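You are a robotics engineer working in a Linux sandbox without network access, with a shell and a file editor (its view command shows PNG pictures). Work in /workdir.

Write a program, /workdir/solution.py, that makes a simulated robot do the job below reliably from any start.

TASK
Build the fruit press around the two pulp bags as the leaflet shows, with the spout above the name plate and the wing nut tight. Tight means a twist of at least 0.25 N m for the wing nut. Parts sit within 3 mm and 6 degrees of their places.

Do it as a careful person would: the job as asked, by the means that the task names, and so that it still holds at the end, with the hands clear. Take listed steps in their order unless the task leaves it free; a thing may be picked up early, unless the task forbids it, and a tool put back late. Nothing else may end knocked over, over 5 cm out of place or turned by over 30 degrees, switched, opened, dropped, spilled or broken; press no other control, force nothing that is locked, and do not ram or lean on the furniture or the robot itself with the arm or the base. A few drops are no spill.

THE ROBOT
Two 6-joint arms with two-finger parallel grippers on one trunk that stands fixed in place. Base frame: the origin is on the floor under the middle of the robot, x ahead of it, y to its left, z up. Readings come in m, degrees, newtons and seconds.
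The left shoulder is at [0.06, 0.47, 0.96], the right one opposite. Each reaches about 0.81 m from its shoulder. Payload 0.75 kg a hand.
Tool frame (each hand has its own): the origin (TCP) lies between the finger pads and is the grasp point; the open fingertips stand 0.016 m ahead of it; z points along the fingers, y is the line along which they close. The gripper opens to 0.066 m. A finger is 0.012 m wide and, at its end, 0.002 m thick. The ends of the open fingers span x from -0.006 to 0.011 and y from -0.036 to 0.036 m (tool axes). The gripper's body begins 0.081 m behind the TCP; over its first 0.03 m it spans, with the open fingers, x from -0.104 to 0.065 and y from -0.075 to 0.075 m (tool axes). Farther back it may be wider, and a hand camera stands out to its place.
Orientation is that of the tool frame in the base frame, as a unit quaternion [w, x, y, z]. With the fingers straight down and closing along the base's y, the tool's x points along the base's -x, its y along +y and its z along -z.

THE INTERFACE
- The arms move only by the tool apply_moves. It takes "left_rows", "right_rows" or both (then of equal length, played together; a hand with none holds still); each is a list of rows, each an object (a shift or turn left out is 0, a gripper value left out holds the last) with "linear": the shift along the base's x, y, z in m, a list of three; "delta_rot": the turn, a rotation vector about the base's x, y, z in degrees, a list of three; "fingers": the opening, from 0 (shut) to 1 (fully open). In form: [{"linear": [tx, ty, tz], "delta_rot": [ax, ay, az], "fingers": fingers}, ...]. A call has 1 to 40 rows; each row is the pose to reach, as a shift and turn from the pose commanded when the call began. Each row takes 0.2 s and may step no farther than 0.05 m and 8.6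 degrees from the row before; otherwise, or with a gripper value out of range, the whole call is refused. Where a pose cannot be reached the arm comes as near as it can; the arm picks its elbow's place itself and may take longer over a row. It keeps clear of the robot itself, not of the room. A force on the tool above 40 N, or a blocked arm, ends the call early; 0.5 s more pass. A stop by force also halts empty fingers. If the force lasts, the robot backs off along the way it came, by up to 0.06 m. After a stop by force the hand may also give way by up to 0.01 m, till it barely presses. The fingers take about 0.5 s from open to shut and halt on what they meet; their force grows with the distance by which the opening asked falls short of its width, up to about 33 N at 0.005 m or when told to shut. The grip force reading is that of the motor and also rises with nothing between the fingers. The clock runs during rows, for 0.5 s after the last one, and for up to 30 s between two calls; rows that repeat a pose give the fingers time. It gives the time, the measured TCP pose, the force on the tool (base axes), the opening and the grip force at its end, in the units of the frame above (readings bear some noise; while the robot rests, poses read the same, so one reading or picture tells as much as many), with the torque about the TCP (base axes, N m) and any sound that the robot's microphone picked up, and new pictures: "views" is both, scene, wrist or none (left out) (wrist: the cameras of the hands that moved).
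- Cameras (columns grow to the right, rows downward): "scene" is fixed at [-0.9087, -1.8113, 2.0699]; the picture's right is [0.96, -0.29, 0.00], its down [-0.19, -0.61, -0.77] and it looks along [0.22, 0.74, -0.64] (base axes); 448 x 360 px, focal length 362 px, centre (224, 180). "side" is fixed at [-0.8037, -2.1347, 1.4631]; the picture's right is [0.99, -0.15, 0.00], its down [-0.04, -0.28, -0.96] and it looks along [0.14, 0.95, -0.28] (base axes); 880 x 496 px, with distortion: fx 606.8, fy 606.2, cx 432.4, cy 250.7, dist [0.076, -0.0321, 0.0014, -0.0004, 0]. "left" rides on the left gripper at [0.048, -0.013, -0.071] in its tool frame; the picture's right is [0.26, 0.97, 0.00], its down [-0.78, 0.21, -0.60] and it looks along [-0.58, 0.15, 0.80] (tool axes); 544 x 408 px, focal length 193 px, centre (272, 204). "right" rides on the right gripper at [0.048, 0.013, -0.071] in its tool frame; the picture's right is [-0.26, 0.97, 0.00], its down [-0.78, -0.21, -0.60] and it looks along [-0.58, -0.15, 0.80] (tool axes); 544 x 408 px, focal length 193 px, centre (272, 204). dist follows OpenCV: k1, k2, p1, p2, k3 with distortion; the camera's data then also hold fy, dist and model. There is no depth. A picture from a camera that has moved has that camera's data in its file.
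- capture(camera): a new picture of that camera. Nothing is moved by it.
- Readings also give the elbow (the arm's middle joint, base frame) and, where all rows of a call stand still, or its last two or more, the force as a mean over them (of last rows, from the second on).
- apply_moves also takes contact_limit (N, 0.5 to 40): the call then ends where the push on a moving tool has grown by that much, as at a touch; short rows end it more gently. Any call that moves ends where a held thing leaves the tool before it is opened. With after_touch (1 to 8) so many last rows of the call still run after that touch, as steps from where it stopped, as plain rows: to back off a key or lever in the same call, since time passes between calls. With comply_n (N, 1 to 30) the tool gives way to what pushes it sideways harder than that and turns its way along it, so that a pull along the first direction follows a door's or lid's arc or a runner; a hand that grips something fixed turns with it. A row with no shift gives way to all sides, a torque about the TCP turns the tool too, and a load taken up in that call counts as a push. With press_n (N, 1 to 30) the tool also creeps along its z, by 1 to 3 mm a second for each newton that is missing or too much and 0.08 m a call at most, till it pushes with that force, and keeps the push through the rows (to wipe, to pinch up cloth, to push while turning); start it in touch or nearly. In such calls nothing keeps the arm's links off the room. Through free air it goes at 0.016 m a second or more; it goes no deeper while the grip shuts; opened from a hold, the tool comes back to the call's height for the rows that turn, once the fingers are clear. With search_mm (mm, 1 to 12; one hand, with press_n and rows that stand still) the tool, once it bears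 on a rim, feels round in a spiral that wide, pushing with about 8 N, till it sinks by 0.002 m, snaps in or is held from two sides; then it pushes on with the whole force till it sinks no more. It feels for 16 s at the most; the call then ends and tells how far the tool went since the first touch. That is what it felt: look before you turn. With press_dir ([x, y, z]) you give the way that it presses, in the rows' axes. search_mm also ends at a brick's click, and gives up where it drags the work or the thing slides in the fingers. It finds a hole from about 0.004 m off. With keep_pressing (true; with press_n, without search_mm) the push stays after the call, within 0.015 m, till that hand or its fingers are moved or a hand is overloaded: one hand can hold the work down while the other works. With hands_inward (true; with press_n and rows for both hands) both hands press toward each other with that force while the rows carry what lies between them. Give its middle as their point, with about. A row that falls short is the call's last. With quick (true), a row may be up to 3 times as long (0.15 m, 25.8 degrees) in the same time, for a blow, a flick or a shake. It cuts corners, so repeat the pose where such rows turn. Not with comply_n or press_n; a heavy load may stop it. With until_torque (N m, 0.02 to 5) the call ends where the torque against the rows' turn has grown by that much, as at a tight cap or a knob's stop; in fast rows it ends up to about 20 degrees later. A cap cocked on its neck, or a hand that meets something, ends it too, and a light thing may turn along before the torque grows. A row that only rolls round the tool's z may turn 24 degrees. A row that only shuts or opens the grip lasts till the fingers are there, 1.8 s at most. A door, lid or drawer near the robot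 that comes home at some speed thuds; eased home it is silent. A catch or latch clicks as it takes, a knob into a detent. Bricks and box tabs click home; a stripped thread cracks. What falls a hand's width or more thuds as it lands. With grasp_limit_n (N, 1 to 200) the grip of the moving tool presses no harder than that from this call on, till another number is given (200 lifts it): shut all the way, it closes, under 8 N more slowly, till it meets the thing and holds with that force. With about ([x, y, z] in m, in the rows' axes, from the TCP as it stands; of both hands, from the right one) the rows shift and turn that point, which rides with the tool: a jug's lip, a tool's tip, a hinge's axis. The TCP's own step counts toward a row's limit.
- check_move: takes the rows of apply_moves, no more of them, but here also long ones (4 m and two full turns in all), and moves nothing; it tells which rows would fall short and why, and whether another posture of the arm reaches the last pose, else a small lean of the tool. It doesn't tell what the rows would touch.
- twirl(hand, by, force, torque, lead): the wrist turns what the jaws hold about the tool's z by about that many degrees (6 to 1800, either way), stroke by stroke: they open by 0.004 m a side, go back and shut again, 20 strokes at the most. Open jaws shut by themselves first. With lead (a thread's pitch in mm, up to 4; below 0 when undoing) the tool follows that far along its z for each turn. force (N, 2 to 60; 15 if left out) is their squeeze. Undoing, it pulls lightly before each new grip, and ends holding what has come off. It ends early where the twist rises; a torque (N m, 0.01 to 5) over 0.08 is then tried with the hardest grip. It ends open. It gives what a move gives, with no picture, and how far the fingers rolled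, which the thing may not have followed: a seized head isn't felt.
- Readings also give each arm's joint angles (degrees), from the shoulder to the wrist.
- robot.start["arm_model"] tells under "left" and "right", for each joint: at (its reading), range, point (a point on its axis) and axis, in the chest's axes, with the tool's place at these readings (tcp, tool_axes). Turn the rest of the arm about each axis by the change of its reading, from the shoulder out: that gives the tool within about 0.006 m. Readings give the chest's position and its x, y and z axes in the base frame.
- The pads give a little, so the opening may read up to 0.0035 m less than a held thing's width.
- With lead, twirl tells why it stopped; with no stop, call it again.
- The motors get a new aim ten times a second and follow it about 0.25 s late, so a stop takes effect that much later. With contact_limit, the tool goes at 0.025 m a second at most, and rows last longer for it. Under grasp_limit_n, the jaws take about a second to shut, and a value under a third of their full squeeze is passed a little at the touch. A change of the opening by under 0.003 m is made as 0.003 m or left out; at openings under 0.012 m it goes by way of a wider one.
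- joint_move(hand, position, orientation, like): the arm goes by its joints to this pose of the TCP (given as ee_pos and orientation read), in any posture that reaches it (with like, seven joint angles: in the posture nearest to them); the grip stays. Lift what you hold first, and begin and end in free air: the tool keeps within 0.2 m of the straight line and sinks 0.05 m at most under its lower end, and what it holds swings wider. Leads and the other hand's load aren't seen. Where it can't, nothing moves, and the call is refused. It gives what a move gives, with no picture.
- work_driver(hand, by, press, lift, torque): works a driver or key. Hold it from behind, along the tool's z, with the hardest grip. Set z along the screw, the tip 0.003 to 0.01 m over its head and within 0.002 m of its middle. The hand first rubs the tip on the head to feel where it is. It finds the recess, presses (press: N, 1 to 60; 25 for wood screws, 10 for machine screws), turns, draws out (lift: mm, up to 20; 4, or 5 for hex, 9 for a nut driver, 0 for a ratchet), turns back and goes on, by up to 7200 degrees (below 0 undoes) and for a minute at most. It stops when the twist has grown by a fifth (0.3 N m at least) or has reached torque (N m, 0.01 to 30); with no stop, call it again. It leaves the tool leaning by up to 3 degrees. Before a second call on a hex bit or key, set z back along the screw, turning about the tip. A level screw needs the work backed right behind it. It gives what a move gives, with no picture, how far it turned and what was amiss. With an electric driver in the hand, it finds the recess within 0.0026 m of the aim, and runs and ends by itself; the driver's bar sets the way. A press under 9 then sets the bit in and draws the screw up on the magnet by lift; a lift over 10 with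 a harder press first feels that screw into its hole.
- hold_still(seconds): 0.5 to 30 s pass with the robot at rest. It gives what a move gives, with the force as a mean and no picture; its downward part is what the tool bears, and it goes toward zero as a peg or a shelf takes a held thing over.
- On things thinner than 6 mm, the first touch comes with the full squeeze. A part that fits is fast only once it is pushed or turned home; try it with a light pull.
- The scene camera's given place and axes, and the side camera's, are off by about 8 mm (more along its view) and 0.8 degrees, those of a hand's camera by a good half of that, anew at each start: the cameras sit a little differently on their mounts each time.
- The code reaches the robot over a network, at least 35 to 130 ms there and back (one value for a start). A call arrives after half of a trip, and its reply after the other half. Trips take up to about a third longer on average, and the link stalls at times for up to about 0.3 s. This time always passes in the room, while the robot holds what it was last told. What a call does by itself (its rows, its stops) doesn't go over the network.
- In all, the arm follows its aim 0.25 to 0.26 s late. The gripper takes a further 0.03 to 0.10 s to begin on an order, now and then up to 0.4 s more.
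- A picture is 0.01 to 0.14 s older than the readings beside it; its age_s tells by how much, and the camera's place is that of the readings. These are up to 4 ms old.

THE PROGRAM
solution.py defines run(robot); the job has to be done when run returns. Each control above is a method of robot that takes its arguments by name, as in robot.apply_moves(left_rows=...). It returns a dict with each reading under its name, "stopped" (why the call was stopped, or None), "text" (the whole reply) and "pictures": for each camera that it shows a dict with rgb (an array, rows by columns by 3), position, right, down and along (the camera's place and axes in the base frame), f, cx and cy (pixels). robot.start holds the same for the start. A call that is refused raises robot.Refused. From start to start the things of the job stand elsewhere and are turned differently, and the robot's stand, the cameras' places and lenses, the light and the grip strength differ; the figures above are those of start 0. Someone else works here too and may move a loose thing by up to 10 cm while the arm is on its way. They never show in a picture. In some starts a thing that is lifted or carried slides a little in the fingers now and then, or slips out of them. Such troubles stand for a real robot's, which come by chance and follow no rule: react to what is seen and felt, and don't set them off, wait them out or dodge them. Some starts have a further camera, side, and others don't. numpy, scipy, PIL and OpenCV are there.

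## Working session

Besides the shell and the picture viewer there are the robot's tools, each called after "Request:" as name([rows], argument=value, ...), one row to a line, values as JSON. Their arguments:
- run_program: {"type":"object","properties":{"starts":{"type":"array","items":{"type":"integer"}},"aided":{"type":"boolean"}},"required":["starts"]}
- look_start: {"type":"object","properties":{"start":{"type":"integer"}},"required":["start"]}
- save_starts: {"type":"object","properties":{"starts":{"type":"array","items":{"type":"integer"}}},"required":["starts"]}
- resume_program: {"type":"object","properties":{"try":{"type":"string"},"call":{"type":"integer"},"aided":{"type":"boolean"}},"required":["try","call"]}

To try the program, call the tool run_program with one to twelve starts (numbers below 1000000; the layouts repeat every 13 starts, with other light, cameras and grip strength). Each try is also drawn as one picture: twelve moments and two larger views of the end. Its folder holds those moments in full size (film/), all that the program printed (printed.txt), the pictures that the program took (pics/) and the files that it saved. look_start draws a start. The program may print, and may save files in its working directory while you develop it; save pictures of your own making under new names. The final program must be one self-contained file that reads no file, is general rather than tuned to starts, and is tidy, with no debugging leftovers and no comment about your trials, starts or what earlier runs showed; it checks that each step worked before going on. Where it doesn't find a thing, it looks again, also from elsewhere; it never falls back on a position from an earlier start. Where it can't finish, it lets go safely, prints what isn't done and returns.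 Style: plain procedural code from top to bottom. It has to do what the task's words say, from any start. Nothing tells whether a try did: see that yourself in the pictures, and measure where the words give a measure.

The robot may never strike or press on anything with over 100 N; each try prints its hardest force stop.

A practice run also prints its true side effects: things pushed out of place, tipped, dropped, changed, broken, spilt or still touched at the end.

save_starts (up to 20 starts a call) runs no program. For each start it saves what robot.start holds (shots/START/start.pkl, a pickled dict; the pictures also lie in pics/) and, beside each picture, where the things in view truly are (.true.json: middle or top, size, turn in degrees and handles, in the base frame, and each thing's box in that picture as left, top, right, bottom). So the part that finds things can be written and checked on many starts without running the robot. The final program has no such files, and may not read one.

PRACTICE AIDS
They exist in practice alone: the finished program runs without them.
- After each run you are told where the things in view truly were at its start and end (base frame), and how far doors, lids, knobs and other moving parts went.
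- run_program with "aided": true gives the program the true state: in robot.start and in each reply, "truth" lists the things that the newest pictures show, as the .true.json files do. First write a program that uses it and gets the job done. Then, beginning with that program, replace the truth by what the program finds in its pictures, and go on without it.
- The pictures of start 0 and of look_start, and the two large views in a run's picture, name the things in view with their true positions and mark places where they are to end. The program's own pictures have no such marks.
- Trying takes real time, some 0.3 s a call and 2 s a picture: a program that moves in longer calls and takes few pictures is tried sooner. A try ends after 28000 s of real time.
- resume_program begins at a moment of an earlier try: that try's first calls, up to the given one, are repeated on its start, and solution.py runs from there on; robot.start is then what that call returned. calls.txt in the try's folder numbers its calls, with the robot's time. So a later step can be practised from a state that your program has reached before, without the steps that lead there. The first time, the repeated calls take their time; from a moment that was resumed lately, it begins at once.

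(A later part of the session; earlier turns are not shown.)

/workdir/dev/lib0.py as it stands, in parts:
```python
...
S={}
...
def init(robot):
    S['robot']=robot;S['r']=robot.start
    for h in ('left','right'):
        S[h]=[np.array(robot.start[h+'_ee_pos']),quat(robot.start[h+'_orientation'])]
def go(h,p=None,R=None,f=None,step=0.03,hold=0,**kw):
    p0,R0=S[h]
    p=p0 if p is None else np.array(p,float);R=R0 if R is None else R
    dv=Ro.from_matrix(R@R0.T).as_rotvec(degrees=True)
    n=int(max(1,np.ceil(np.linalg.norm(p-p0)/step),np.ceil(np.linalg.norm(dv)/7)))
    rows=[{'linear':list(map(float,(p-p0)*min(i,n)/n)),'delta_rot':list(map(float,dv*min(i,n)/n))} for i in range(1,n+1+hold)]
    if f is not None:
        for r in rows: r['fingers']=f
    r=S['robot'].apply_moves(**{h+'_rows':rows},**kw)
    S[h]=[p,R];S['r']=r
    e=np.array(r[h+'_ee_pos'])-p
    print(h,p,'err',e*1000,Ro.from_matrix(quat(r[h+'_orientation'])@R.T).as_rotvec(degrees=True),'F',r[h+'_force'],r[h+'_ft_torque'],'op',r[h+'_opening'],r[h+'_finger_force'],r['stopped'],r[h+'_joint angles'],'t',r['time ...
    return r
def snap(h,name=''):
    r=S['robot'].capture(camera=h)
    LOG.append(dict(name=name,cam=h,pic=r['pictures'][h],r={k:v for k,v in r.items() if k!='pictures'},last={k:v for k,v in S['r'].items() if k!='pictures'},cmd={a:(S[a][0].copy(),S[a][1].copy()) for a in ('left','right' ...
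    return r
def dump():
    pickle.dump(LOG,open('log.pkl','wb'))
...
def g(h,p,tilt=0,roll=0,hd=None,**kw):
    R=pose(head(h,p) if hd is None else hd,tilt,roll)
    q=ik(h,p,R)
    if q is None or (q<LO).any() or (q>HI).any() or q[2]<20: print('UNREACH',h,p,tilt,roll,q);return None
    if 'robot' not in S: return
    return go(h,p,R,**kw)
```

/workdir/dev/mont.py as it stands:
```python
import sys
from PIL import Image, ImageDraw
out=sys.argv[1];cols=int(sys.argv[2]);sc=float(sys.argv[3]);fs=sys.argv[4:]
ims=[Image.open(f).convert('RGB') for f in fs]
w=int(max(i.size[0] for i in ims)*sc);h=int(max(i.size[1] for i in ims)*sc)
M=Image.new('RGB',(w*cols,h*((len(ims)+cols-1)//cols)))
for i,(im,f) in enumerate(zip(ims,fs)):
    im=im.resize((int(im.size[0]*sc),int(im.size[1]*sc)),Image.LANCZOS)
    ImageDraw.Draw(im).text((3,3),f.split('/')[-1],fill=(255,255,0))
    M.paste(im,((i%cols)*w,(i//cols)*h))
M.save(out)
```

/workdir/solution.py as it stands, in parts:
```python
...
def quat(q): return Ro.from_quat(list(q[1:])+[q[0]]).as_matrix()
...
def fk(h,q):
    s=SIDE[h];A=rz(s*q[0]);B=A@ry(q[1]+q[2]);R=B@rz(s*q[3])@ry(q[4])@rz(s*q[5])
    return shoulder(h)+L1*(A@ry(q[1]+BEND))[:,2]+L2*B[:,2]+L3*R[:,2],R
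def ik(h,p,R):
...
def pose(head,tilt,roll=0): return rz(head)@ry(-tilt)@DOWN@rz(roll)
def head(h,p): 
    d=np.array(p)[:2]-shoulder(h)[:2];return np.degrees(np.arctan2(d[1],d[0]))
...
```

Request:
run_program(starts=[1], aided=true)

```text
start 1: the program ran to its end; ended at 90 s after 67 calls; force stops 1, the hardest at 40 N; side effects: none; picture: runs/004_start1/film.png
truly, at the start (base frame, m): press base middle [0.578, -0.07, 0.851], turned -91.0 degrees; juice pan middle [0.482, 0.125, 0.763], turned -85.0 degrees; pulp bag middle [0.646, 0.23, 0.781], turned -3.0 degrees; pulp bag middle [0.649, 0.29, 0.781], turned -3.0 degrees; basket stave middle [0.583, -0.232, 0.798], turned -91.0 degrees; basket stave middle [0.581, -0.284, 0.798], turned -91.0 degrees; basket stave middle [0.58, -0.336, 0.798], turned -91.0 degrees; basket stave middle [0.579, -0.388, 0.798], turned -91.0 degrees; basket stave middle [0.638, -0.233, 0.798], turned -91.0 degrees; basket stave middle [0.637, -0.285, 0.798], turned -91.0 degrees; basket stave middle [0.636, -0.337, 0.798], turned -91.0 degrees; basket stave middle [0.635, -0.389, 0.798], turned -91.0 degrees; basket hoop middle [0.499, 0.311, 0.758], turned -76.0 degrees; pressing plate middle [0.489, -0.489, 0.765], turned -83.0 degrees; spacer block middle [0.369, -0.181, 0.759], turned -90.0 degrees; spacer block middle [0.465, -0.229, 0.759], turned -84.0 degrees
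truly, at the end (base frame, m): press base middle [0.605, -0.08, 0.851], turned -76.0 degrees; juice pan middle [0.482, 0.125, 0.763], turned -85.0 degrees; pulp bag middle [0.646, 0.23, 0.781], turned -3.0 degrees; pulp bag middle [0.649, 0.29, 0.781], turned -3.0 degrees; basket stave middle [0.583, -0.232, 0.798], turned -91.0 degrees; basket stave middle [0.581, -0.284, 0.798], turned -91.0 degrees; basket stave middle [0.58, -0.336, 0.798], turned -91.0 degrees; basket stave middle [0.579, -0.388, 0.798], turned -91.0 degrees; basket stave middle [0.638, -0.233, 0.798], turned -91.0 degrees; basket stave middle [0.637, -0.285, 0.798], turned -91.0 degrees; basket stave middle [0.636, -0.337, 0.798], turned -91.0 degrees; basket stave middle [0.635, -0.389, 0.798], turned -91.0 degrees; basket hoop middle [0.499, 0.311, 0.758], turned -76.0 degrees; pressing plate middle [0.489, -0.489, 0.765], turned -83.0 degrees; spacer block middle [0.369, -0.181, 0.759], turned -90.0 degrees; spacer block middle [0.465, -0.229, 0.759], turned -84.0 degrees
 -0.2   0.95] err [ 0.6 -3.3 -6.7] [-0.0981  1.2141  0.0548] F [6.1, 3.7, -1.1] [0.02, 0.1, -0.02] op 0.0661 0.1 None [34.0, 7.2, 0.0, 110.8, 1.8, 28.2, -1.9] t 72.0
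right [ 0.53 -0.11  0.83] err [-6.  -6.7 -5.5] [-0.1134  1.1919  0.0738] F [-6.2, -4.1, 2.3] [-0.04, 0.1, -0.02] op 0.0661 0.0 None [37.0, 36.8, 0.0, 88.8, 2.0, 20.5, -2.0] t 73.9
right [ 0.578 -0.07   0.81 ] err [ 3.5 -3.  14.8] [ 2.0066 -1.1107 -0.362 ] F [-16.4, -15.7, 12.5] [1.96, -1.95, 0.13] op 0.0661 0.1 None [37.0, 48.6, 0.0, 66.9, 1.9, 27.5, -1.5] t 75.1
right [ 0.578 -0.07   0.81 ] err [ 5.  -7.9 10.2] [ 1.4511  0.0365 -1.0424] F [-2.1, -3.8, -0.6] [0.02, -0.02, -0.01] op 0.0 24.7 stopped in row 1 (right hand): the force on the tool passed its limit at 40 N (the readings are from after the stop); the commanded pose is now the measured one [36.5, 49.2, 0.0, 66.3, 2.3, 28.8, -1.5] t 76.4
right [ 0.563 -0.07   0.81 ] err [ 8.4 -7.7  8.2] [ 1.74   -0.3091 -1.1721] F [9.1, 5.6, -2.8] [0.01, 0.14, -0.01] op 0.0 24.6 None [37.1, 47.4, 0.0, 70.5, 2.6, 25.9, -1.8] t 77.9
right [ 0.548 -0.07   0.81 ] err [ 7.4 -7.2  7.6] [ 1.469  -0.2343 -0.8604] F [8.3, 5.7, -3.2] [-0.08, 0.08, 0.04] op 0.0 24.2 None [38.1, 45.2, 0.0, 74.9, 2.7, 23.9, -2.2] t 79.3
right [ 0.533 -0.07   0.81 ] err [ 7.1 -6.   9. ] [ 1.6357 -0.0033 -0.8963] F [7.9, 6.3, -3.4] [-0.04, 0.09, -0.03] op 0.0 24.4 None [39.0, 43.1, 0.0, 78.5, 3.2, 22.4, -2.5] t 80.7
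right [ 0.518 -0.07   0.81 ] err [ 7.8 -6.1 10.5] [ 1.646   0.0194 -1.0043] F [6.7, 6.2, -2.8] [-0.05, 0.08, 0.02] op 0.0 24.6 None [39.8, 41.1, 0.0, 82.3, 3.4, 20.7, -2.8] t 82.0
right [ 0.503 -0.07   0.81 ] err [ 7.3 -6.1 11. ] [ 1.5464 -0.0787 -1.1258] F [6.8, 5.1, -3.9] [-0.09, 0.08, 0.02] op 0.0 24.2 None [40.8, 39.1, 0.0, 86.1, 3.5, 18.7, -2.9] t 83.3
right [ 0.488 -0.07   0.81 ] err [ 8.5 -7.1 12.4] [ 2.1183  0.0113 -1.1152] F [6.6, 5.8, -3.9] [-0.07, 0.09, -0.08] op 0.0 24.7 None [41.5, 37.2, 0.0, 89.8, 5.1, 16.7, -4.3] t 84.7
right [ 0.473 -0.07   0.81 ] err [ 7.3 -5.7 12.9] [ 1.6619 -0.1476 -0.9161] F [3.9, 4.3, -3.4] [0.08, -0.01, -0.04] op 0.0 24.7 None [42.8, 35.5, 0.0, 92.8, 3.7, 15.4, -3.3] t 86.2
right [ 0.473 -0.07   0.81 ] err [ 5.6 -4.1 12.9] [ 2.0481 -0.0285 -0.6461] F [4.0, 5.4, -3.7] [0.04, -0.06, -0.01] op 0.0655 0.0 None [42.9, 35.4, 0.0, 93.0, 6.0, 15.3, -5.4] t 88.3
right [ 0.423 -0.12   0.86 ] err [ 5.8  0.1 17.8] [ 2.184  -0.439  -0.1249] F [5.4, 4.8, -2.4] [-0.01, 0.01, 0.02] op 0.0655 0.0 None [42.8, 19.0, 0.0, 109.5, 7.0, 14.9, -7.0] t 89.6
```

```bash
cd /workdir; sed -n 2,8p runs/004_start1/printed.txt | cut -c1-700| grep -v HOLD; grep -E "HOLD|STEP" runs/004_start1/printed.txt
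```

```text
every row is in reach
{'stopped': None, 'text': 'right hand would fall short: row 1 (row 1: the arm is stretched; short by 0.129 m and 0.0 degrees; no clear posture reaches the last pose from here)', 'right hand would fall short': 'row 1 (row 1: the arm is stretched; short by 0.129 m and 0.0 degrees; no clear posture reaches the last pose from here)', 'truth': [{'name': 'press base', 'centre': [0.578, -0.07, 0.851], 'size': [0.16, 0.16, 0.202], 'yaw': -91.0, 'tilt': 0, 'foot_top_z': [0.75, 0.952]}, {'name': 'juice pan', 'centre': [0.482, 0.125, 0.763], 'size': [0.15, 0.173, 0.026], 'yaw': -85.0, 'tilt': 0, 'foot_top_z': [0.75, 0.776]}, {'name': 'pulp bag', 'centre': [0.646, 0.23, 0.781], 'size': [0.056, 0.029, 0.
HOLD 3.1 [ 0.1841 -0.5751  0.3664  0.5932 -0.3088 -0.1311] [-2.3  2.5  2.4] [-0.2, 0.7, 1.7]
HOLD 4.2 [ 0.1532 -0.5243  0.3516  0.6256 -0.2349 -0.0607] [-2.4  2.3  2.1] [-0.3, 0.9, 2.5]
HOLD 5.8 [ 0.1416 -0.5231  0.3898  0.6258 -0.274  -0.0728] [-2.4  2.2  1.9] [-0.5, 1.1, 2.2]
HOLD 8.4 [ 0.0989 -0.4701  0.4117  0.6587 -0.2375 -0.2354] [-2.5  1.9  1.4] [1.0, 1.0, 1.6]
HOLD 13.0 [ 0.0656 -0.4182  0.4953  0.7234 -0.1517 -0.2874] [-3.1  1.5  0.6] [-3.6, 0.6, 0.8]
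HOLD 21.6 [-0.1141 -0.3095  0.4176  0.8707 -0.1001 -0.509 ] [-2.5  0.9  0.2] [-3.0, -0.9, 0.6]
HOLD 38.2 [-0.236  -0.2294  0.5001  0.9027 -0.1504 -0.6416] [-2.3  0.1 -0.8] [-1.2, -0.9, 0.2]
STEP 0.25 [-0.2  -0.12  0.47  0.95  0.36 -0.51]
STEP 0.5 [-0.19 -0.11  0.46  0.95  0.34 -0.49]
STEP 0.75 [-0.04  0.35  0.27  1.45  0.55 -0.49]
STEP 1.0 [0.37 0.42 0.14 1.49 0.7  0.17]
STEP 1.25 [ 0.48  0.99 -0.36  2.04  1.19  0.6 ]
STEP 1.5 [ 0.75  0.95 -0.36  2.01  1.12  0.62]
STEP 1.75 [ 0.83  1.36 -0.91  2.56  1.81  0.71]
STEP 2.0 [ 1.23  1.46 -0.95  2.61  1.85  0.95]
STEP 2.25 [ 1.38  1.8  -1.21  3.09  2.1   1.09]
STEP 2.5 [ 1.94  2.01 -1.46  3.08  2.36  1.66]
STEP 2.25 [ 1.9   1.99 -1.44  3.04  2.25  1.63]
STEP 2.0 [ 1.91  2.06 -1.55  2.81  2.36  1.59]
STEP 1.75 [ 1.67  2.04 -1.55  2.76  2.27  1.51]
STEP 1.5 [ 1.62  2.07 -1.59  2.13  1.89  1.47]
STEP 1.25 [ 1.17  1.9  -0.91  2.21  0.89  0.97]
STEP 1.0 [ 0.91  1.78 -0.74  1.86  0.94  0.82]
STEP 0.75 [ 0.72  1.52 -0.8   1.72  0.83  0.67]
STEP 0.5 [ 0.43  1.32 -0.48  1.42  0.55  0.49]
STEP 0.25 [ 0.37  1.02 -0.13  0.97  0.28  0.05]
STEP 0.0 [ 0.05  0.98 -0.1   0.96  0.29 -0.26]
STEP -0.25 [-0.42  0.57  0.13  0.71  0.07 -0.77]
STEP -0.5 [-0.59  0.39  0.32  0.53 -0.14 -0.89]
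STEP -0.75 [-0.69  0.14  0.5   0.09 -0.3  -0.86]
STEP -1.0 [-1.21 -0.16  0.91  0.09 -0.89 -1.38]
STEP -1.25 [-1.31 -0.57  1.33 -0.26 -1.29 -1.49]
STEP -1.5 [-1.6  -0.87  1.54 -0.55 -1.36 -1.69]
STEP -1.75 [-1.88 -0.96  1.65 -0.55 -1.38 -1.97]
STEP -2.0 [-2.09 -1.14  1.87 -0.86 -1.71 -2.55]
STEP -2.25 [-2.34 -1.51  2.11 -1.29 -1.84 -2.68]
STEP -2.5 [-2.46 -1.81  2.46 -1.64 -2.29 -2.68]
STEP -2.25 [-2.47 -1.8   2.46 -1.64 -2.3  -2.7 ]
STEP -2.0 [-2.48 -1.83  2.5  -1.26 -2.27 -2.72]
STEP -1.75 [-2.46 -1.87  2.55 -1.15 -1.84 -2.73]
STEP -1.5 [-2.22 -1.86  2.53 -0.89 -1.77 -2.57]
STEP -1.25 [-2.11 -1.82  2.39 -0.46 -1.41 -2.59]
STEP -1.0 [-1.56 -1.64  2.11 -0.29 -1.11 -1.98]
STEP -0.75 [-1.54 -1.34  1.96 -0.12 -1.06 -2.01]
STEP -0.5 [-1.4  -0.94  1.37  0.38 -0.4  -1.52]
STEP -0.25 [-1.   -0.78  1.2   0.38 -0.4  -1.12]
STEP 0.0 [-0.7  -0.25  0.72  0.56  0.22 -0.76]
```

```bash
cd /workdir; python3 - <<'E'
import re,numpy as np
from solution import *
L=open('runs/004_start1/printed.txt').read().split('\n')
p=[.42,-.25,.95];q0=ik('right',p,pose(head('right',p),0));print(q0, L[0])
for i,l in enumerate(L):
    if l.startswith('STEP'):
        m=re.search(r'None (\[.*\])',L[i-1]);q=np.array(eval(m.group(1)))[[0,1,3,4,5,6]]
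        F=re.search(r'err (\[.*?\]).*F (\[.*?\]) (\[.*?\])',L[i-1])
        d=float(l.split()[1])
        if i<60: print(d,np.round(q-q0-d*np.array([1,1,-1,1,1,1]),2),F.group(1),F.group(2),F.group(3))
import pickle
lg=pickle.load(open('runs/003_start1/log.pkl','rb'))
for e in lg[2:]:
    h=e['cam'];r=e['last'];q=np.array(r[h+'_joint angles'])[[0,1,3,4,5,6]];p,R=fk(h,q);R2=quat(r[h+'_orientation']);P=e['pic']
    print(h,np.round((p-r[h+'_ee_pos'])*1000,1),np.round(Ro.from_matrix(R@R2.T).as_rotvec(degrees=True),2),R2.T@(P['position']-r[h+'_ee_pos']),R2.T@P['along'])
E
```

```text
[31.4296 14.8048 91.6805  0.     73.5147 -0.    ] right [ 0.42 -0.25  0.95] err [-2.7  2.6  4. ] [ 0.7546 -0.1446  0.0049] F [1.9, 1.2, 1.3] [-0.01, 0.04, -0.07] op 0.0661 0.0 None [31.6, 14.1, 0.0, 92.0, 0.7, 73.5, 0.0] t 1.6
0.25 [-0.48 -0.35  0.67  0.65  0.24 -0.75] [-2.7756 -2.8524 -0.8153] [-6.0, -3.5, -1.7] [0.01, -0.06, 0.08]
0.5 [-0.73 -0.5   0.92  0.4  -0.01 -1.  ] [-1.6343 -5.2001 -0.3328] [-4.0, -2.8, -0.5] [-0.02, -0.02, 0.11]
0.75 [-0.78 -0.35  0.97  0.75 -0.06 -1.25] [-1.7761 -5.143  -2.0523] [-6.0, -3.7, -1.6] [-0.01, -0.07, 0.08]
1.0 [-0.63 -0.5   1.12  0.5  -0.21 -0.8 ] [-2.201  -4.8809 -1.374 ] [-4.9, -4.9, -1.8] [0.04, -0.06, 0.1]
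1.25 [-0.78 -0.25  0.87  0.75  0.04 -0.75] [-1.8091 -4.7137 -2.3978] [-5.7, -4.9, -0.7] [0.0, -0.06, 0.04]
1.5 [-0.73 -0.5   1.02  0.5  -0.21 -0.9 ] [-1.4005 -5.4411 -1.5238] [-4.1, -3.1, -0.5] [-0.03, 0.01, 0.12]
1.75 [-0.88 -0.35  0.87  0.75  0.14 -1.05] [-1.2752 -5.663  -1.1521] [-5.4, -3.9, -1.7] [0.02, -0.11, 0.1]
2.0 [-0.73 -0.5   1.02  0.5  -0.11 -1.  ] [-1.7332 -5.4792 -1.0825] [-4.7, -4.8, -1.2] [-0.08, 0.03, 0.09]
2.25 [-0.88 -0.35  0.97  0.75  0.04 -1.05] [-1.6747 -5.3896 -1.6152] [-5.4, -5.7, -0.8] [0.05, -0.05, 0.07]
2.5 [-0.63 -0.5   1.02  0.6  -0.11 -0.8 ] [-2.4996 -4.294  -1.3502] [-6.2, -4.7, -1.2] [-0.07, 0.01, 0.07]
2.25 [-0.28 -0.25  0.77  0.75  0.04 -0.55] [-3.2747 -2.0896 -1.9152] [-3.4, -1.8, -0.7] [-0.03, 0.06, 0.05]
2.0 [-0.03 -0.    0.52  0.8   0.29 -0.3 ] [-4.0332 -0.1792 -2.4825] [-1.6, -1.3, -0.4] [-0.03, 0.07, -0.03]
1.75 [-0.08  0.25  0.27  0.95  0.54 -0.25] [-3.9752  0.837  -2.9521] [-2.3, -0.9, -0.2] [0.02, 0.04, -0.1]
1.5 [ 0.07  0.5   0.02  0.7   0.39 -0.1 ] [-2.5005  1.9589 -3.6238] [3.9, 3.3, 0.0] [0.0, 0.1, -0.09]
1.25 [-0.08  0.65  0.37  0.85 -0.26 -0.25] [-1.9091  1.8863 -6.3978] [6.3, 5.3, -0.1] [0.05, 0.1, -0.08]
1.0 [-0.13  0.8   0.12  0.9   0.09 -0.2 ] [-2.301   1.2191 -6.974 ] [3.1, 2.4, -0.7] [0.08, -0.02, -0.07]
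0.75 [-0.08  0.75 -0.03  1.05  0.14 -0.15] [-1.7761  2.457  -5.3523] [6.4, 5.1, 1.2] [-0.02, 0.08, -0.1]
0.5 [-0.03  0.8   0.02  0.9   0.09 -0.1 ] [-1.7343  1.8999 -6.1328] [6.4, 4.6, 0.6] [0.0, 0.08, -0.1]
0.25 [ 0.12  0.75  0.07  0.75  0.14 -0.25] [-2.4756  2.3476 -6.2153] [5.2, 4.5, 0.5] [-0.04, 0.05, -0.07]
0.0 [ 0.07  1.   -0.18  0.9   0.39 -0.3 ] [-2.5  2.7 -6.7] [5.3, 4.1, -1.6] [0.07, -0.06, -0.11]
-0.25 [-0.18  0.75 -0.03  0.95  0.24 -0.55] [-1.6074  1.3569 -5.3867] [5.6, 4.3, 0.8] [-0.03, 0.1, -0.1]
-0.5 [-0.13  0.9  -0.18  1.    0.39 -0.5 ] [-1.8978  2.1182 -5.6755] [5.2, 4.3, -1.8] [0.07, -0.03, -0.08]
-0.75 [ 0.12  0.85 -0.23  0.85  0.44 -0.25] [-2.071   2.5836 -5.2663] [7.1, 4.1, 0.2] [0.02, 0.08, -0.11]
-1.0 [-0.23  0.8  -0.08  1.1   0.09 -0.4 ] [-1.1272  1.753  -5.7591] [6.8, 4.9, 1.7] [-0.02, 0.07, -0.09]
-1.25 [ 0.02  0.75 -0.03  0.95  0.14 -0.25] [-1.7662  2.2262 -5.4538] [5.0, 3.6, 0.4] [0.03, 0.09, -0.09]
left [-0.7 -0.1 -0.7] [ 0.15  0.14 -0.17] [ 0.0472 -0.0142 -0.071 ] [-0.5788  0.1502  0.8014]
left [ 0.2 -0.3  0.5] [-0.05  0.   -0.06] [ 0.0468 -0.0142 -0.0714] [-0.5803  0.1506  0.8004]
left [0.2 0.4 0.3] [ 0.09  0.12 -0.04] [ 0.0482 -0.0141 -0.0712] [-0.5766  0.1511  0.8029]
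left [-0.2 -0.2 -0.1] [ 0.03  0.05 -0.11] [ 0.0474 -0.0139 -0.0705] [-0.5791  0.1516  0.801 ]
left [-0.2 -0.3  0.3] [-0.09  0.05  0.03] [ 0.0486 -0.0146 -0.0714] [-0.5752  0.1521  0.8037]
left [-0.4  0.3 -0.4] [0.03 0.06 0.03] [ 0.0482 -0.0144 -0.0711] [-0.5789  0.1507  0.8013]
left [-0.3  0.1 -0.4] [ 0.06  0.09 -0.09] [ 0.0481 -0.0141 -0.0713] [-0.5812  0.1516  0.7995]
left [-0.4 -0.  -0.4] [0.05 0.16 0.02] [ 0.0471 -0.0143 -0.0718] [-0.5754  0.1514  0.8038]
left [-0.1  0.1 -0.2] [-0.03  0.14 -0.05] [ 0.0478 -0.0139 -0.0712] [-0.5783  0.1513  0.8016]
left [-0.2  0.  -0.2] [ 0.02  0.1  -0.1 ] [ 0.0479 -0.0141 -0.0711] [-0.5796  0.151   0.8009]
right [ 0.5 -0.1 -0.3] [-0.04  0.05 -0.03] [ 0.0479  0.0137 -0.0705] [-0.5771 -0.1529  0.8023]
right [ 0.1 -0.  -0.2] [-0.05  0.05  0.1 ] [ 0.0481  0.0136 -0.0709] [-0.5752 -0.1521  0.8038]
right [-0.  -0.2  0. ] [ 0.06  0.04 -0.02] [ 0.0484  0.0139 -0.0707] [-0.5763 -0.1539  0.8027]
right [-0.  -0.1 -0.1] [-0.07 -0.04  0.06] [ 0.0482  0.0136 -0.0708] [-0.5753 -0.1529  0.8035]
right [-0.2  0.2  0.2] [-0.07 -0.05  0.14] [ 0.0482  0.0133 -0.0711] [-0.5751 -0.1546  0.8033]
right [ 0.2 -0.2 -0.6] [-0.08  0.05  0.01] [ 0.0482  0.0134 -0.071 ] [-0.5764 -0.1549  0.8023]
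right [ 0.2 -0.4 -0.2] [-0.16  0.04 -0.01] [ 0.0487  0.0136 -0.0713] [-0.5755 -0.1552  0.803 ]
right [-0.  -0.2 -0.1] [-0.03 -0.07 -0.  ] [ 0.0488  0.0135 -0.0712] [-0.5774 -0.1552  0.8015]
```

```bash
cd /workdir; cat > dev/e4.py <<'E'
def tb(r):
    print([ (t['centre'],t['yaw'],t['tilt']) for t in r['truth'] if t['name']=='press base'])
def run(robot):
    init(robot)
    h='right'
    g(h,[.45,-.2,.98],45)
    g(h,[.54,-.10,.92],45); snap(h,'base')
    g(h,[.58,-.065,.92],45); snap(h,'base')
    g(h,[.58,-.065,.92],45,f=0,hold=4); snap(h,'base')
    for z in (.93,.94,.95,.96,.97,.98):
        tb(g(h,[.58,-.065,z],45,step=.005,hold=2))
    snap(h,'base')
    for i in range(1,4):
        tb(g(h,[.58-.04*i,-.065,.98],45,step=.005,hold=2))
    for z in (.97,.96,.95,.94,.93,.92,.915):
        tb(g(h,[.46,-.065,z],45,step=.005,hold=2))
    snap('right','base')
    go('right',f=1,hold=4)
    go('right',S['right'][0]+[-.05,-.05,.05]); snap(h,'base')
    g(h,[.3,-.2,1.0],0); snap(h,'base')
    g(h,[.25,-.2,1.0],-20); snap(h,'base')
    dump()
E
cat dev/lib0.py dev/e4.py | sed -e "s/,r\[h+'_joint angles'\],'t',r\['time'\]//" > solution.py
```

```text
(no output)
```

Request:
run_program(starts=[1], aided=true)

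```text
start 1: the program ran to its end; ended at 41 s after 32 calls; force stops 1, the hardest at 40 N; side effects: none; picture: runs/005_start1/film.png
truly, at the start (base frame, m): press base middle [0.578, -0.07, 0.851], turned -91.0 degrees; juice pan middle [0.482, 0.125, 0.763], turned -85.0 degrees; pulp bag middle [0.646, 0.23, 0.781], turned -3.0 degrees; pulp bag middle [0.649, 0.29, 0.781], turned -3.0 degrees; basket stave middle [0.583, -0.232, 0.798], turned -91.0 degrees; basket stave middle [0.581, -0.284, 0.798], turned -91.0 degrees; basket stave middle [0.58, -0.336, 0.798], turned -91.0 degrees; basket stave middle [0.579, -0.388, 0.798], turned -91.0 degrees; basket stave middle [0.638, -0.233, 0.798], turned -91.0 degrees; basket stave middle [0.637, -0.285, 0.798], turned -91.0 degrees; basket stave middle [0.636, -0.337, 0.798], turned -91.0 degrees; basket stave middle [0.635, -0.389, 0.798], turned -91.0 degrees; basket hoop middle [0.499, 0.311, 0.758], turned -76.0 degrees; pressing plate middle [0.489, -0.489, 0.765], turned -83.0 degrees; spacer block middle [0.369, -0.181, 0.759], turned -90.0 degrees; spacer block middle [0.465, -0.229, 0.759], turned -84.0 degrees
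truly, at the end (base frame, m): press base middle [0.511, -0.055, 0.851], turned -56.0 degrees; juice pan middle [0.482, 0.125, 0.763], turned -85.0 degrees; pulp bag middle [0.646, 0.23, 0.781], turned -3.0 degrees; pulp bag middle [0.649, 0.29, 0.781], turned -3.0 degrees; basket stave middle [0.583, -0.232, 0.798], turned -91.0 degrees; basket stave middle [0.581, -0.284, 0.798], turned -91.0 degrees; basket stave middle [0.58, -0.336, 0.798], turned -91.0 degrees; basket stave middle [0.579, -0.388, 0.798], turned -91.0 degrees; basket stave middle [0.638, -0.233, 0.798], turned -91.0 degrees; basket stave middle [0.637, -0.285, 0.798], turned -91.0 degrees; basket stave middle [0.636, -0.337, 0.798], turned -91.0 degrees; basket stave middle [0.635, -0.389, 0.798], turned -91.0 degrees; basket hoop middle [0.499, 0.311, 0.758], turned -76.0 degrees; pressing plate middle [0.489, -0.489, 0.765], turned -83.0 degrees; spacer block middle [0.369, -0.181, 0.759], turned -90.0 degrees; spacer block middle [0.465, -0.229, 0.759], turned -84.0 degrees
 None
[([0.57, -0.074, 0.853], -90.0, 2)]
right [ 0.54  -0.065  0.98 ] err [ 26.2  -4.3 -65.6] [-3.7587  3.7647 -0.7062] F [-1.9, -0.4, -5.5] [0.05, -0.34, 0.07] op 0.0112 32.9 stopped in row 6 (right hand): the force on the tool passed its limit at 40 N (the readings are from after the stop); the commanded pose is now the measured one
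[([0.57, -0.071, 0.851], -90.0, 0)]
right [ 0.5   -0.065  0.98 ] err [ 28.7   3.7 -65.6] [-3.382   2.8894 -0.3364] F [17.0, 14.8, -2.1] [-0.3, -0.17, -0.05] op 0.0112 33.1 None
[([0.535, -0.061, 0.851], -71.0, 0)]
right [ 0.46  -0.065  0.98 ] err [ 33.4   1.8 -60. ] [-3.2017  1.9765 -0.5816] F [14.4, 15.1, -2.1] [-0.09, -0.44, 0.11] op 0.0112 33.1 None
[([0.505, -0.06, 0.857], -57.0, 5)]
right [ 0.46  -0.065  0.97 ] err [ 33.2   2.8 -50.5] [-2.6053  1.603  -0.6989] F [11.8, 12.7, 0.8] [-0.25, -0.21, 0.0] op 0.0112 33.3 None
[([0.505, -0.059, 0.856], -56.0, 4)]
right [ 0.46  -0.065  0.96 ] err [ 34.1   3.4 -41.3] [-1.7566  0.8974 -0.7452] F [9.5, 9.9, 3.6] [-0.25, -0.17, -0.04] op 0.0112 33.3 None
[([0.505, -0.058, 0.855], -56.0, 4)]
right [ 0.46  -0.065  0.95 ] err [ 36.7   5.3 -32.9] [-1.0865 -0.0447 -0.7512] F [12.4, 11.7, 7.1] [-0.22, -0.23, 0.0] op 0.0112 33.3 None
[([0.507, -0.057, 0.854], -56.0, 2)]
right [ 0.46  -0.065  0.94 ] err [ 39.8   7.6 -25.3] [-0.1971 -0.7338 -0.8954] F [14.7, 12.6, 9.3] [-0.14, -0.17, 0.01] op 0.0112 32.7 None
[([0.51, -0.055, 0.852], -56.0, 1)]
right [ 0.46  -0.065  0.93 ] err [ 41.1   8.3 -16.4] [ 0.5533 -1.2034 -0.9484] F [9.1, 7.3, 17.4] [-0.15, -0.08, 0.02] op 0.0112 33.3 None
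[([0.511, -0.055, 0.851], -56.0, 0)]
right [ 0.46  -0.065  0.92 ] err [41.2  8.7 -7.1] [ 0.8886 -1.7314 -0.9106] F [0.8, 1.9, 24.0] [-0.13, -0.12, 0.05] op 0.0112 32.7 None
[([0.511, -0.055, 0.851], -56.0, 0)]
right [ 0.46  -0.065  0.915] err [41.4  8.8 -4.6] [ 1.0847 -1.9263 -0.8631] F [-0.4, 0.2, 24.8] [-0.08, -0.09, 0.07] op 0.0112 33.6 None
[([0.511, -0.055, 0.851], -56.0, 0)]
right [ 0.46  -0.065  0.915] err [ 27.5  -3.5 -55.6] [-3.198   2.9717 -0.9364] F [0.3, 1.2, 1.5] [0.03, -0.01, -0.02] op 0.0661 0.1 None
right [ 0.41  -0.115  0.965] err [ 26.6  -1.  -63.3] [-3.6963  3.662  -0.7448] F [4.5, 6.0, -2.2] [0.04, -0.07, -0.07] op 0.0661 0.1 None
right [ 0.3 -0.2  1. ] err [ 28.   -6.7 -60.6] [-4.6337  3.3227 -0.5226] F [-1.0, -2.8, -2.6] [0.08, 0.01, 0.08] op 0.0661 0.0 None
right [ 0.25 -0.2   1.  ] err [ 28.1  -6.  -54. ] [-4.1462  2.0173 -0.3951] F [-2.8, -5.9, -1.4] [0.06, -0.01, -0.03] op 0.0661 0.0 None
```

```bash
cd /workdir; head -16 runs/005_start1/printed.txt | cut -c1-200; cd runs/005_start1; python3 /workdir/dev/mont.py /workdir/pics/b.png 3 1 $(ls pics/*_right.png | tail -n +3)
```

```text
right [ 0.45 -0.2   0.98] err [-2.2  1.9  3.8] [0.3874 0.3342 0.6601] F [1.4, 1.4, 1.6] [-0.01, 0.04, -0.03] op 0.0661 0.0 None
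right [ 0.54 -0.1   0.92] err [-4.1 -7.3 -7.2] [0.1166 0.9644 0.0732] F [-5.4, -4.6, -0.7] [0.04, -0.07, -0.05] op 0.0661 0.0 None
right [ 0.58  -0.065  0.92 ] err [-3.  -7.6 -8.9] [-0.2378  0.7973  0.1383] F [-7.0, -6.1, 0.4] [0.03, -0.02, 0.04] op 0.0661 0.1 None
right [ 0.58  -0.065  0.92 ] err [-5.8 -2.4 -8.6] [-0.4096  0.8693  1.1195] F [-7.6, -4.4, -0.2] [-0.11, -0.27, 0.0] op 0.0112 33.2 None
right [ 0.58  -0.065  0.93 ] err [ -5.8  -2.4 -18.4] [-1.021   1.2659  1.3328] F [-3.5, -1.8, -6.4] [-0.05, -0.41, 0.05] op 0.0112 33.8 None
[([0.578, -0.07, 0.851], -91.0, 0)]
right [ 0.58  -0.065  0.94 ] err [ -6.7  -3.5 -27.6] [-1.9289  1.8758  1.4217] F [-2.5, -1.3, -11.4] [-0.1, -0.4, 0.18] op 0.0112 33.3 None
[([0.578, -0.07, 0.851], -91.0, 0)]
right [ 0.58  -0.065  0.95 ] err [ -8.2  -4.2 -37.1] [-2.5889  2.6842  1.4084] F [-1.3, -1.2, -14.1] [-0.13, -0.44, 0.14] op 0.0112 32.6 None
[([0.576, -0.071, 0.852], -90.0, 1)]
right [ 0.58  -0.065  0.96 ] err [ -9.5  -5.7 -46.6] [-3.184   3.628   1.4511] F [-2.4, -1.4, -17.6] [-0.08, -0.45, 0.19] op 0.0112 33.2 None
[([0.574, -0.072, 0.852], -90.0, 1)]
right [ 0.58  -0.065  0.97 ] err [-11.4  -7.1 -55.6] [-4.069   4.9     1.2842] F [-6.3, -4.3, -20.9] [-0.1, -0.39, 0.18] op 0.0112 33.5 None
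[([0.572, -0.073, 0.853], -90.0, 1)]
right [ 0.58  -0.065  0.98 ] err [-12.8  -8.2 -64.6] [-4.6282  5.742   1.312 ] F [-8.4, -6.2, -23.1] [-0.13, -0.39, 0.15] op 0.0115 32.8 None
[([0.57, -0.074, 0.853], -90.0, 2)]
```

View /workdir/pics/b.png

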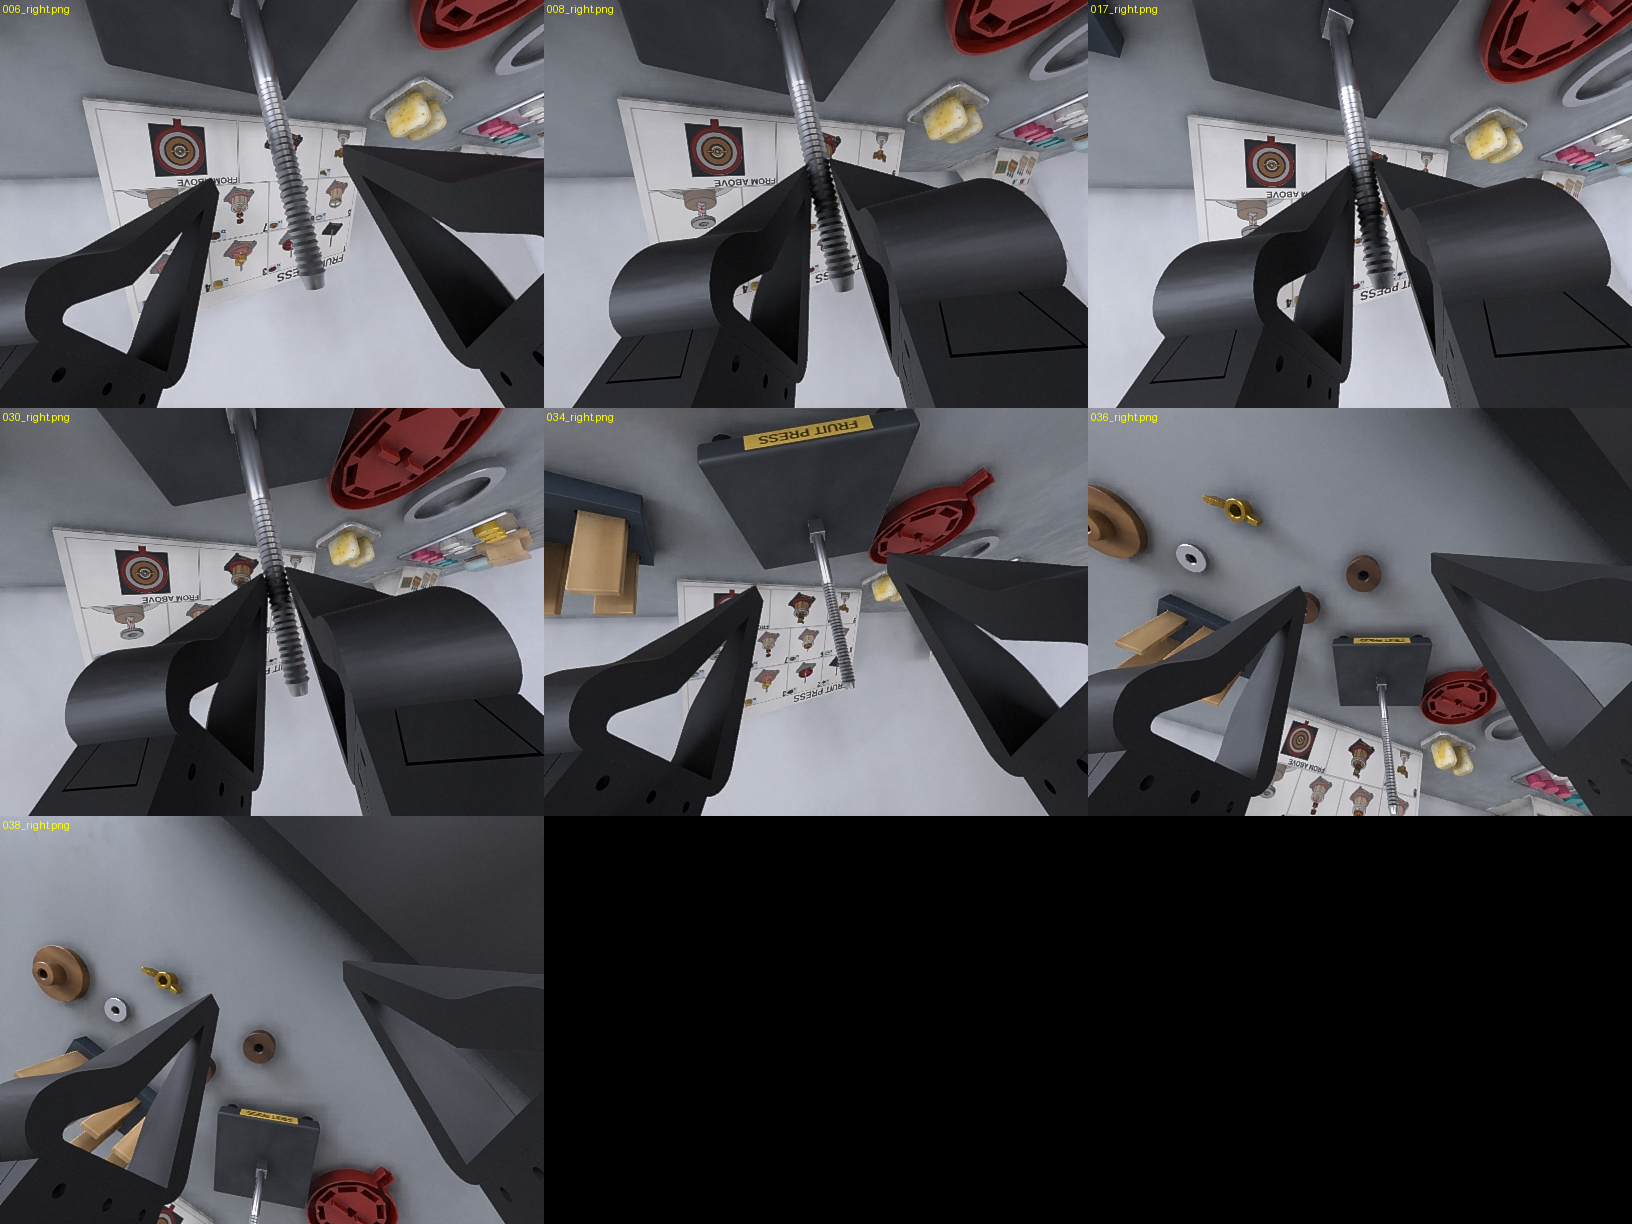

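```bash
cd /workdir; cat > dev/zoom.py <<'E'
import sys,numpy as np
from PIL import Image, ImageDraw
def zoom(f,box,sc,gamma=1,grid=20):
    im=Image.open(f).convert('RGB') if isinstance(f,str) else Image.fromarray(f)
    a=(np.asarray(im)/255.)**gamma*255;im=Image.fromarray(a.astype('uint8')).crop(box)
    im=im.resize((im.size[0]*sc,im.size[1]*sc),Image.BICUBIC);d=ImageDraw.Draw(im)
    if grid:
      for x in range(-(-box[0]//grid)*grid,box[2],grid): d.line([((x-box[0])*sc,0),((x-box[0])*sc,6)],fill='cyan');d.text(((x-box[0])*sc+2,4),str(x),fill='cyan')
      for y in range(-(-box[1]//grid)*grid,box[3],grid): d.line([(0,(y-box[1])*sc),(6,(y-box[1])*sc)],fill='cyan');d.text((7,(y-box[1])*sc-4),str(y),fill='cyan')
    return im
def tile(ims,cols,out):
    w=max(i.size[0] for i in ims);h=max(i.size[1] for i in ims)
    M=Image.new('RGB',(w*cols,h*((len(ims)+cols-1)//cols)))
    for i,im in enumerate(ims): M.paste(im,((i%cols)*w,(i//cols)*h))
    M.save(out)
if __name__=='__main__':
    zoom(sys.argv[1],tuple(map(int,sys.argv[2].split(','))),int(sys.argv[3]),float(sys.argv[4])).save('/workdir/pics/a.png')
E
cd dev; python3 -c "
from zoom import *
d='../runs/003_start1/pics/'
tile([zoom(d+'013_left.png',(135,0,435,240),3,.7),zoom(d+'015_left.png',(110,35,410,275),3,.7),zoom(d+'017_left.png',(120,0,420,240),3,.7),zoom(d+'020_left.png',(120,40,345,220),4,.7)],2,'../pics/a.png')"
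```

```text
(no output)
```

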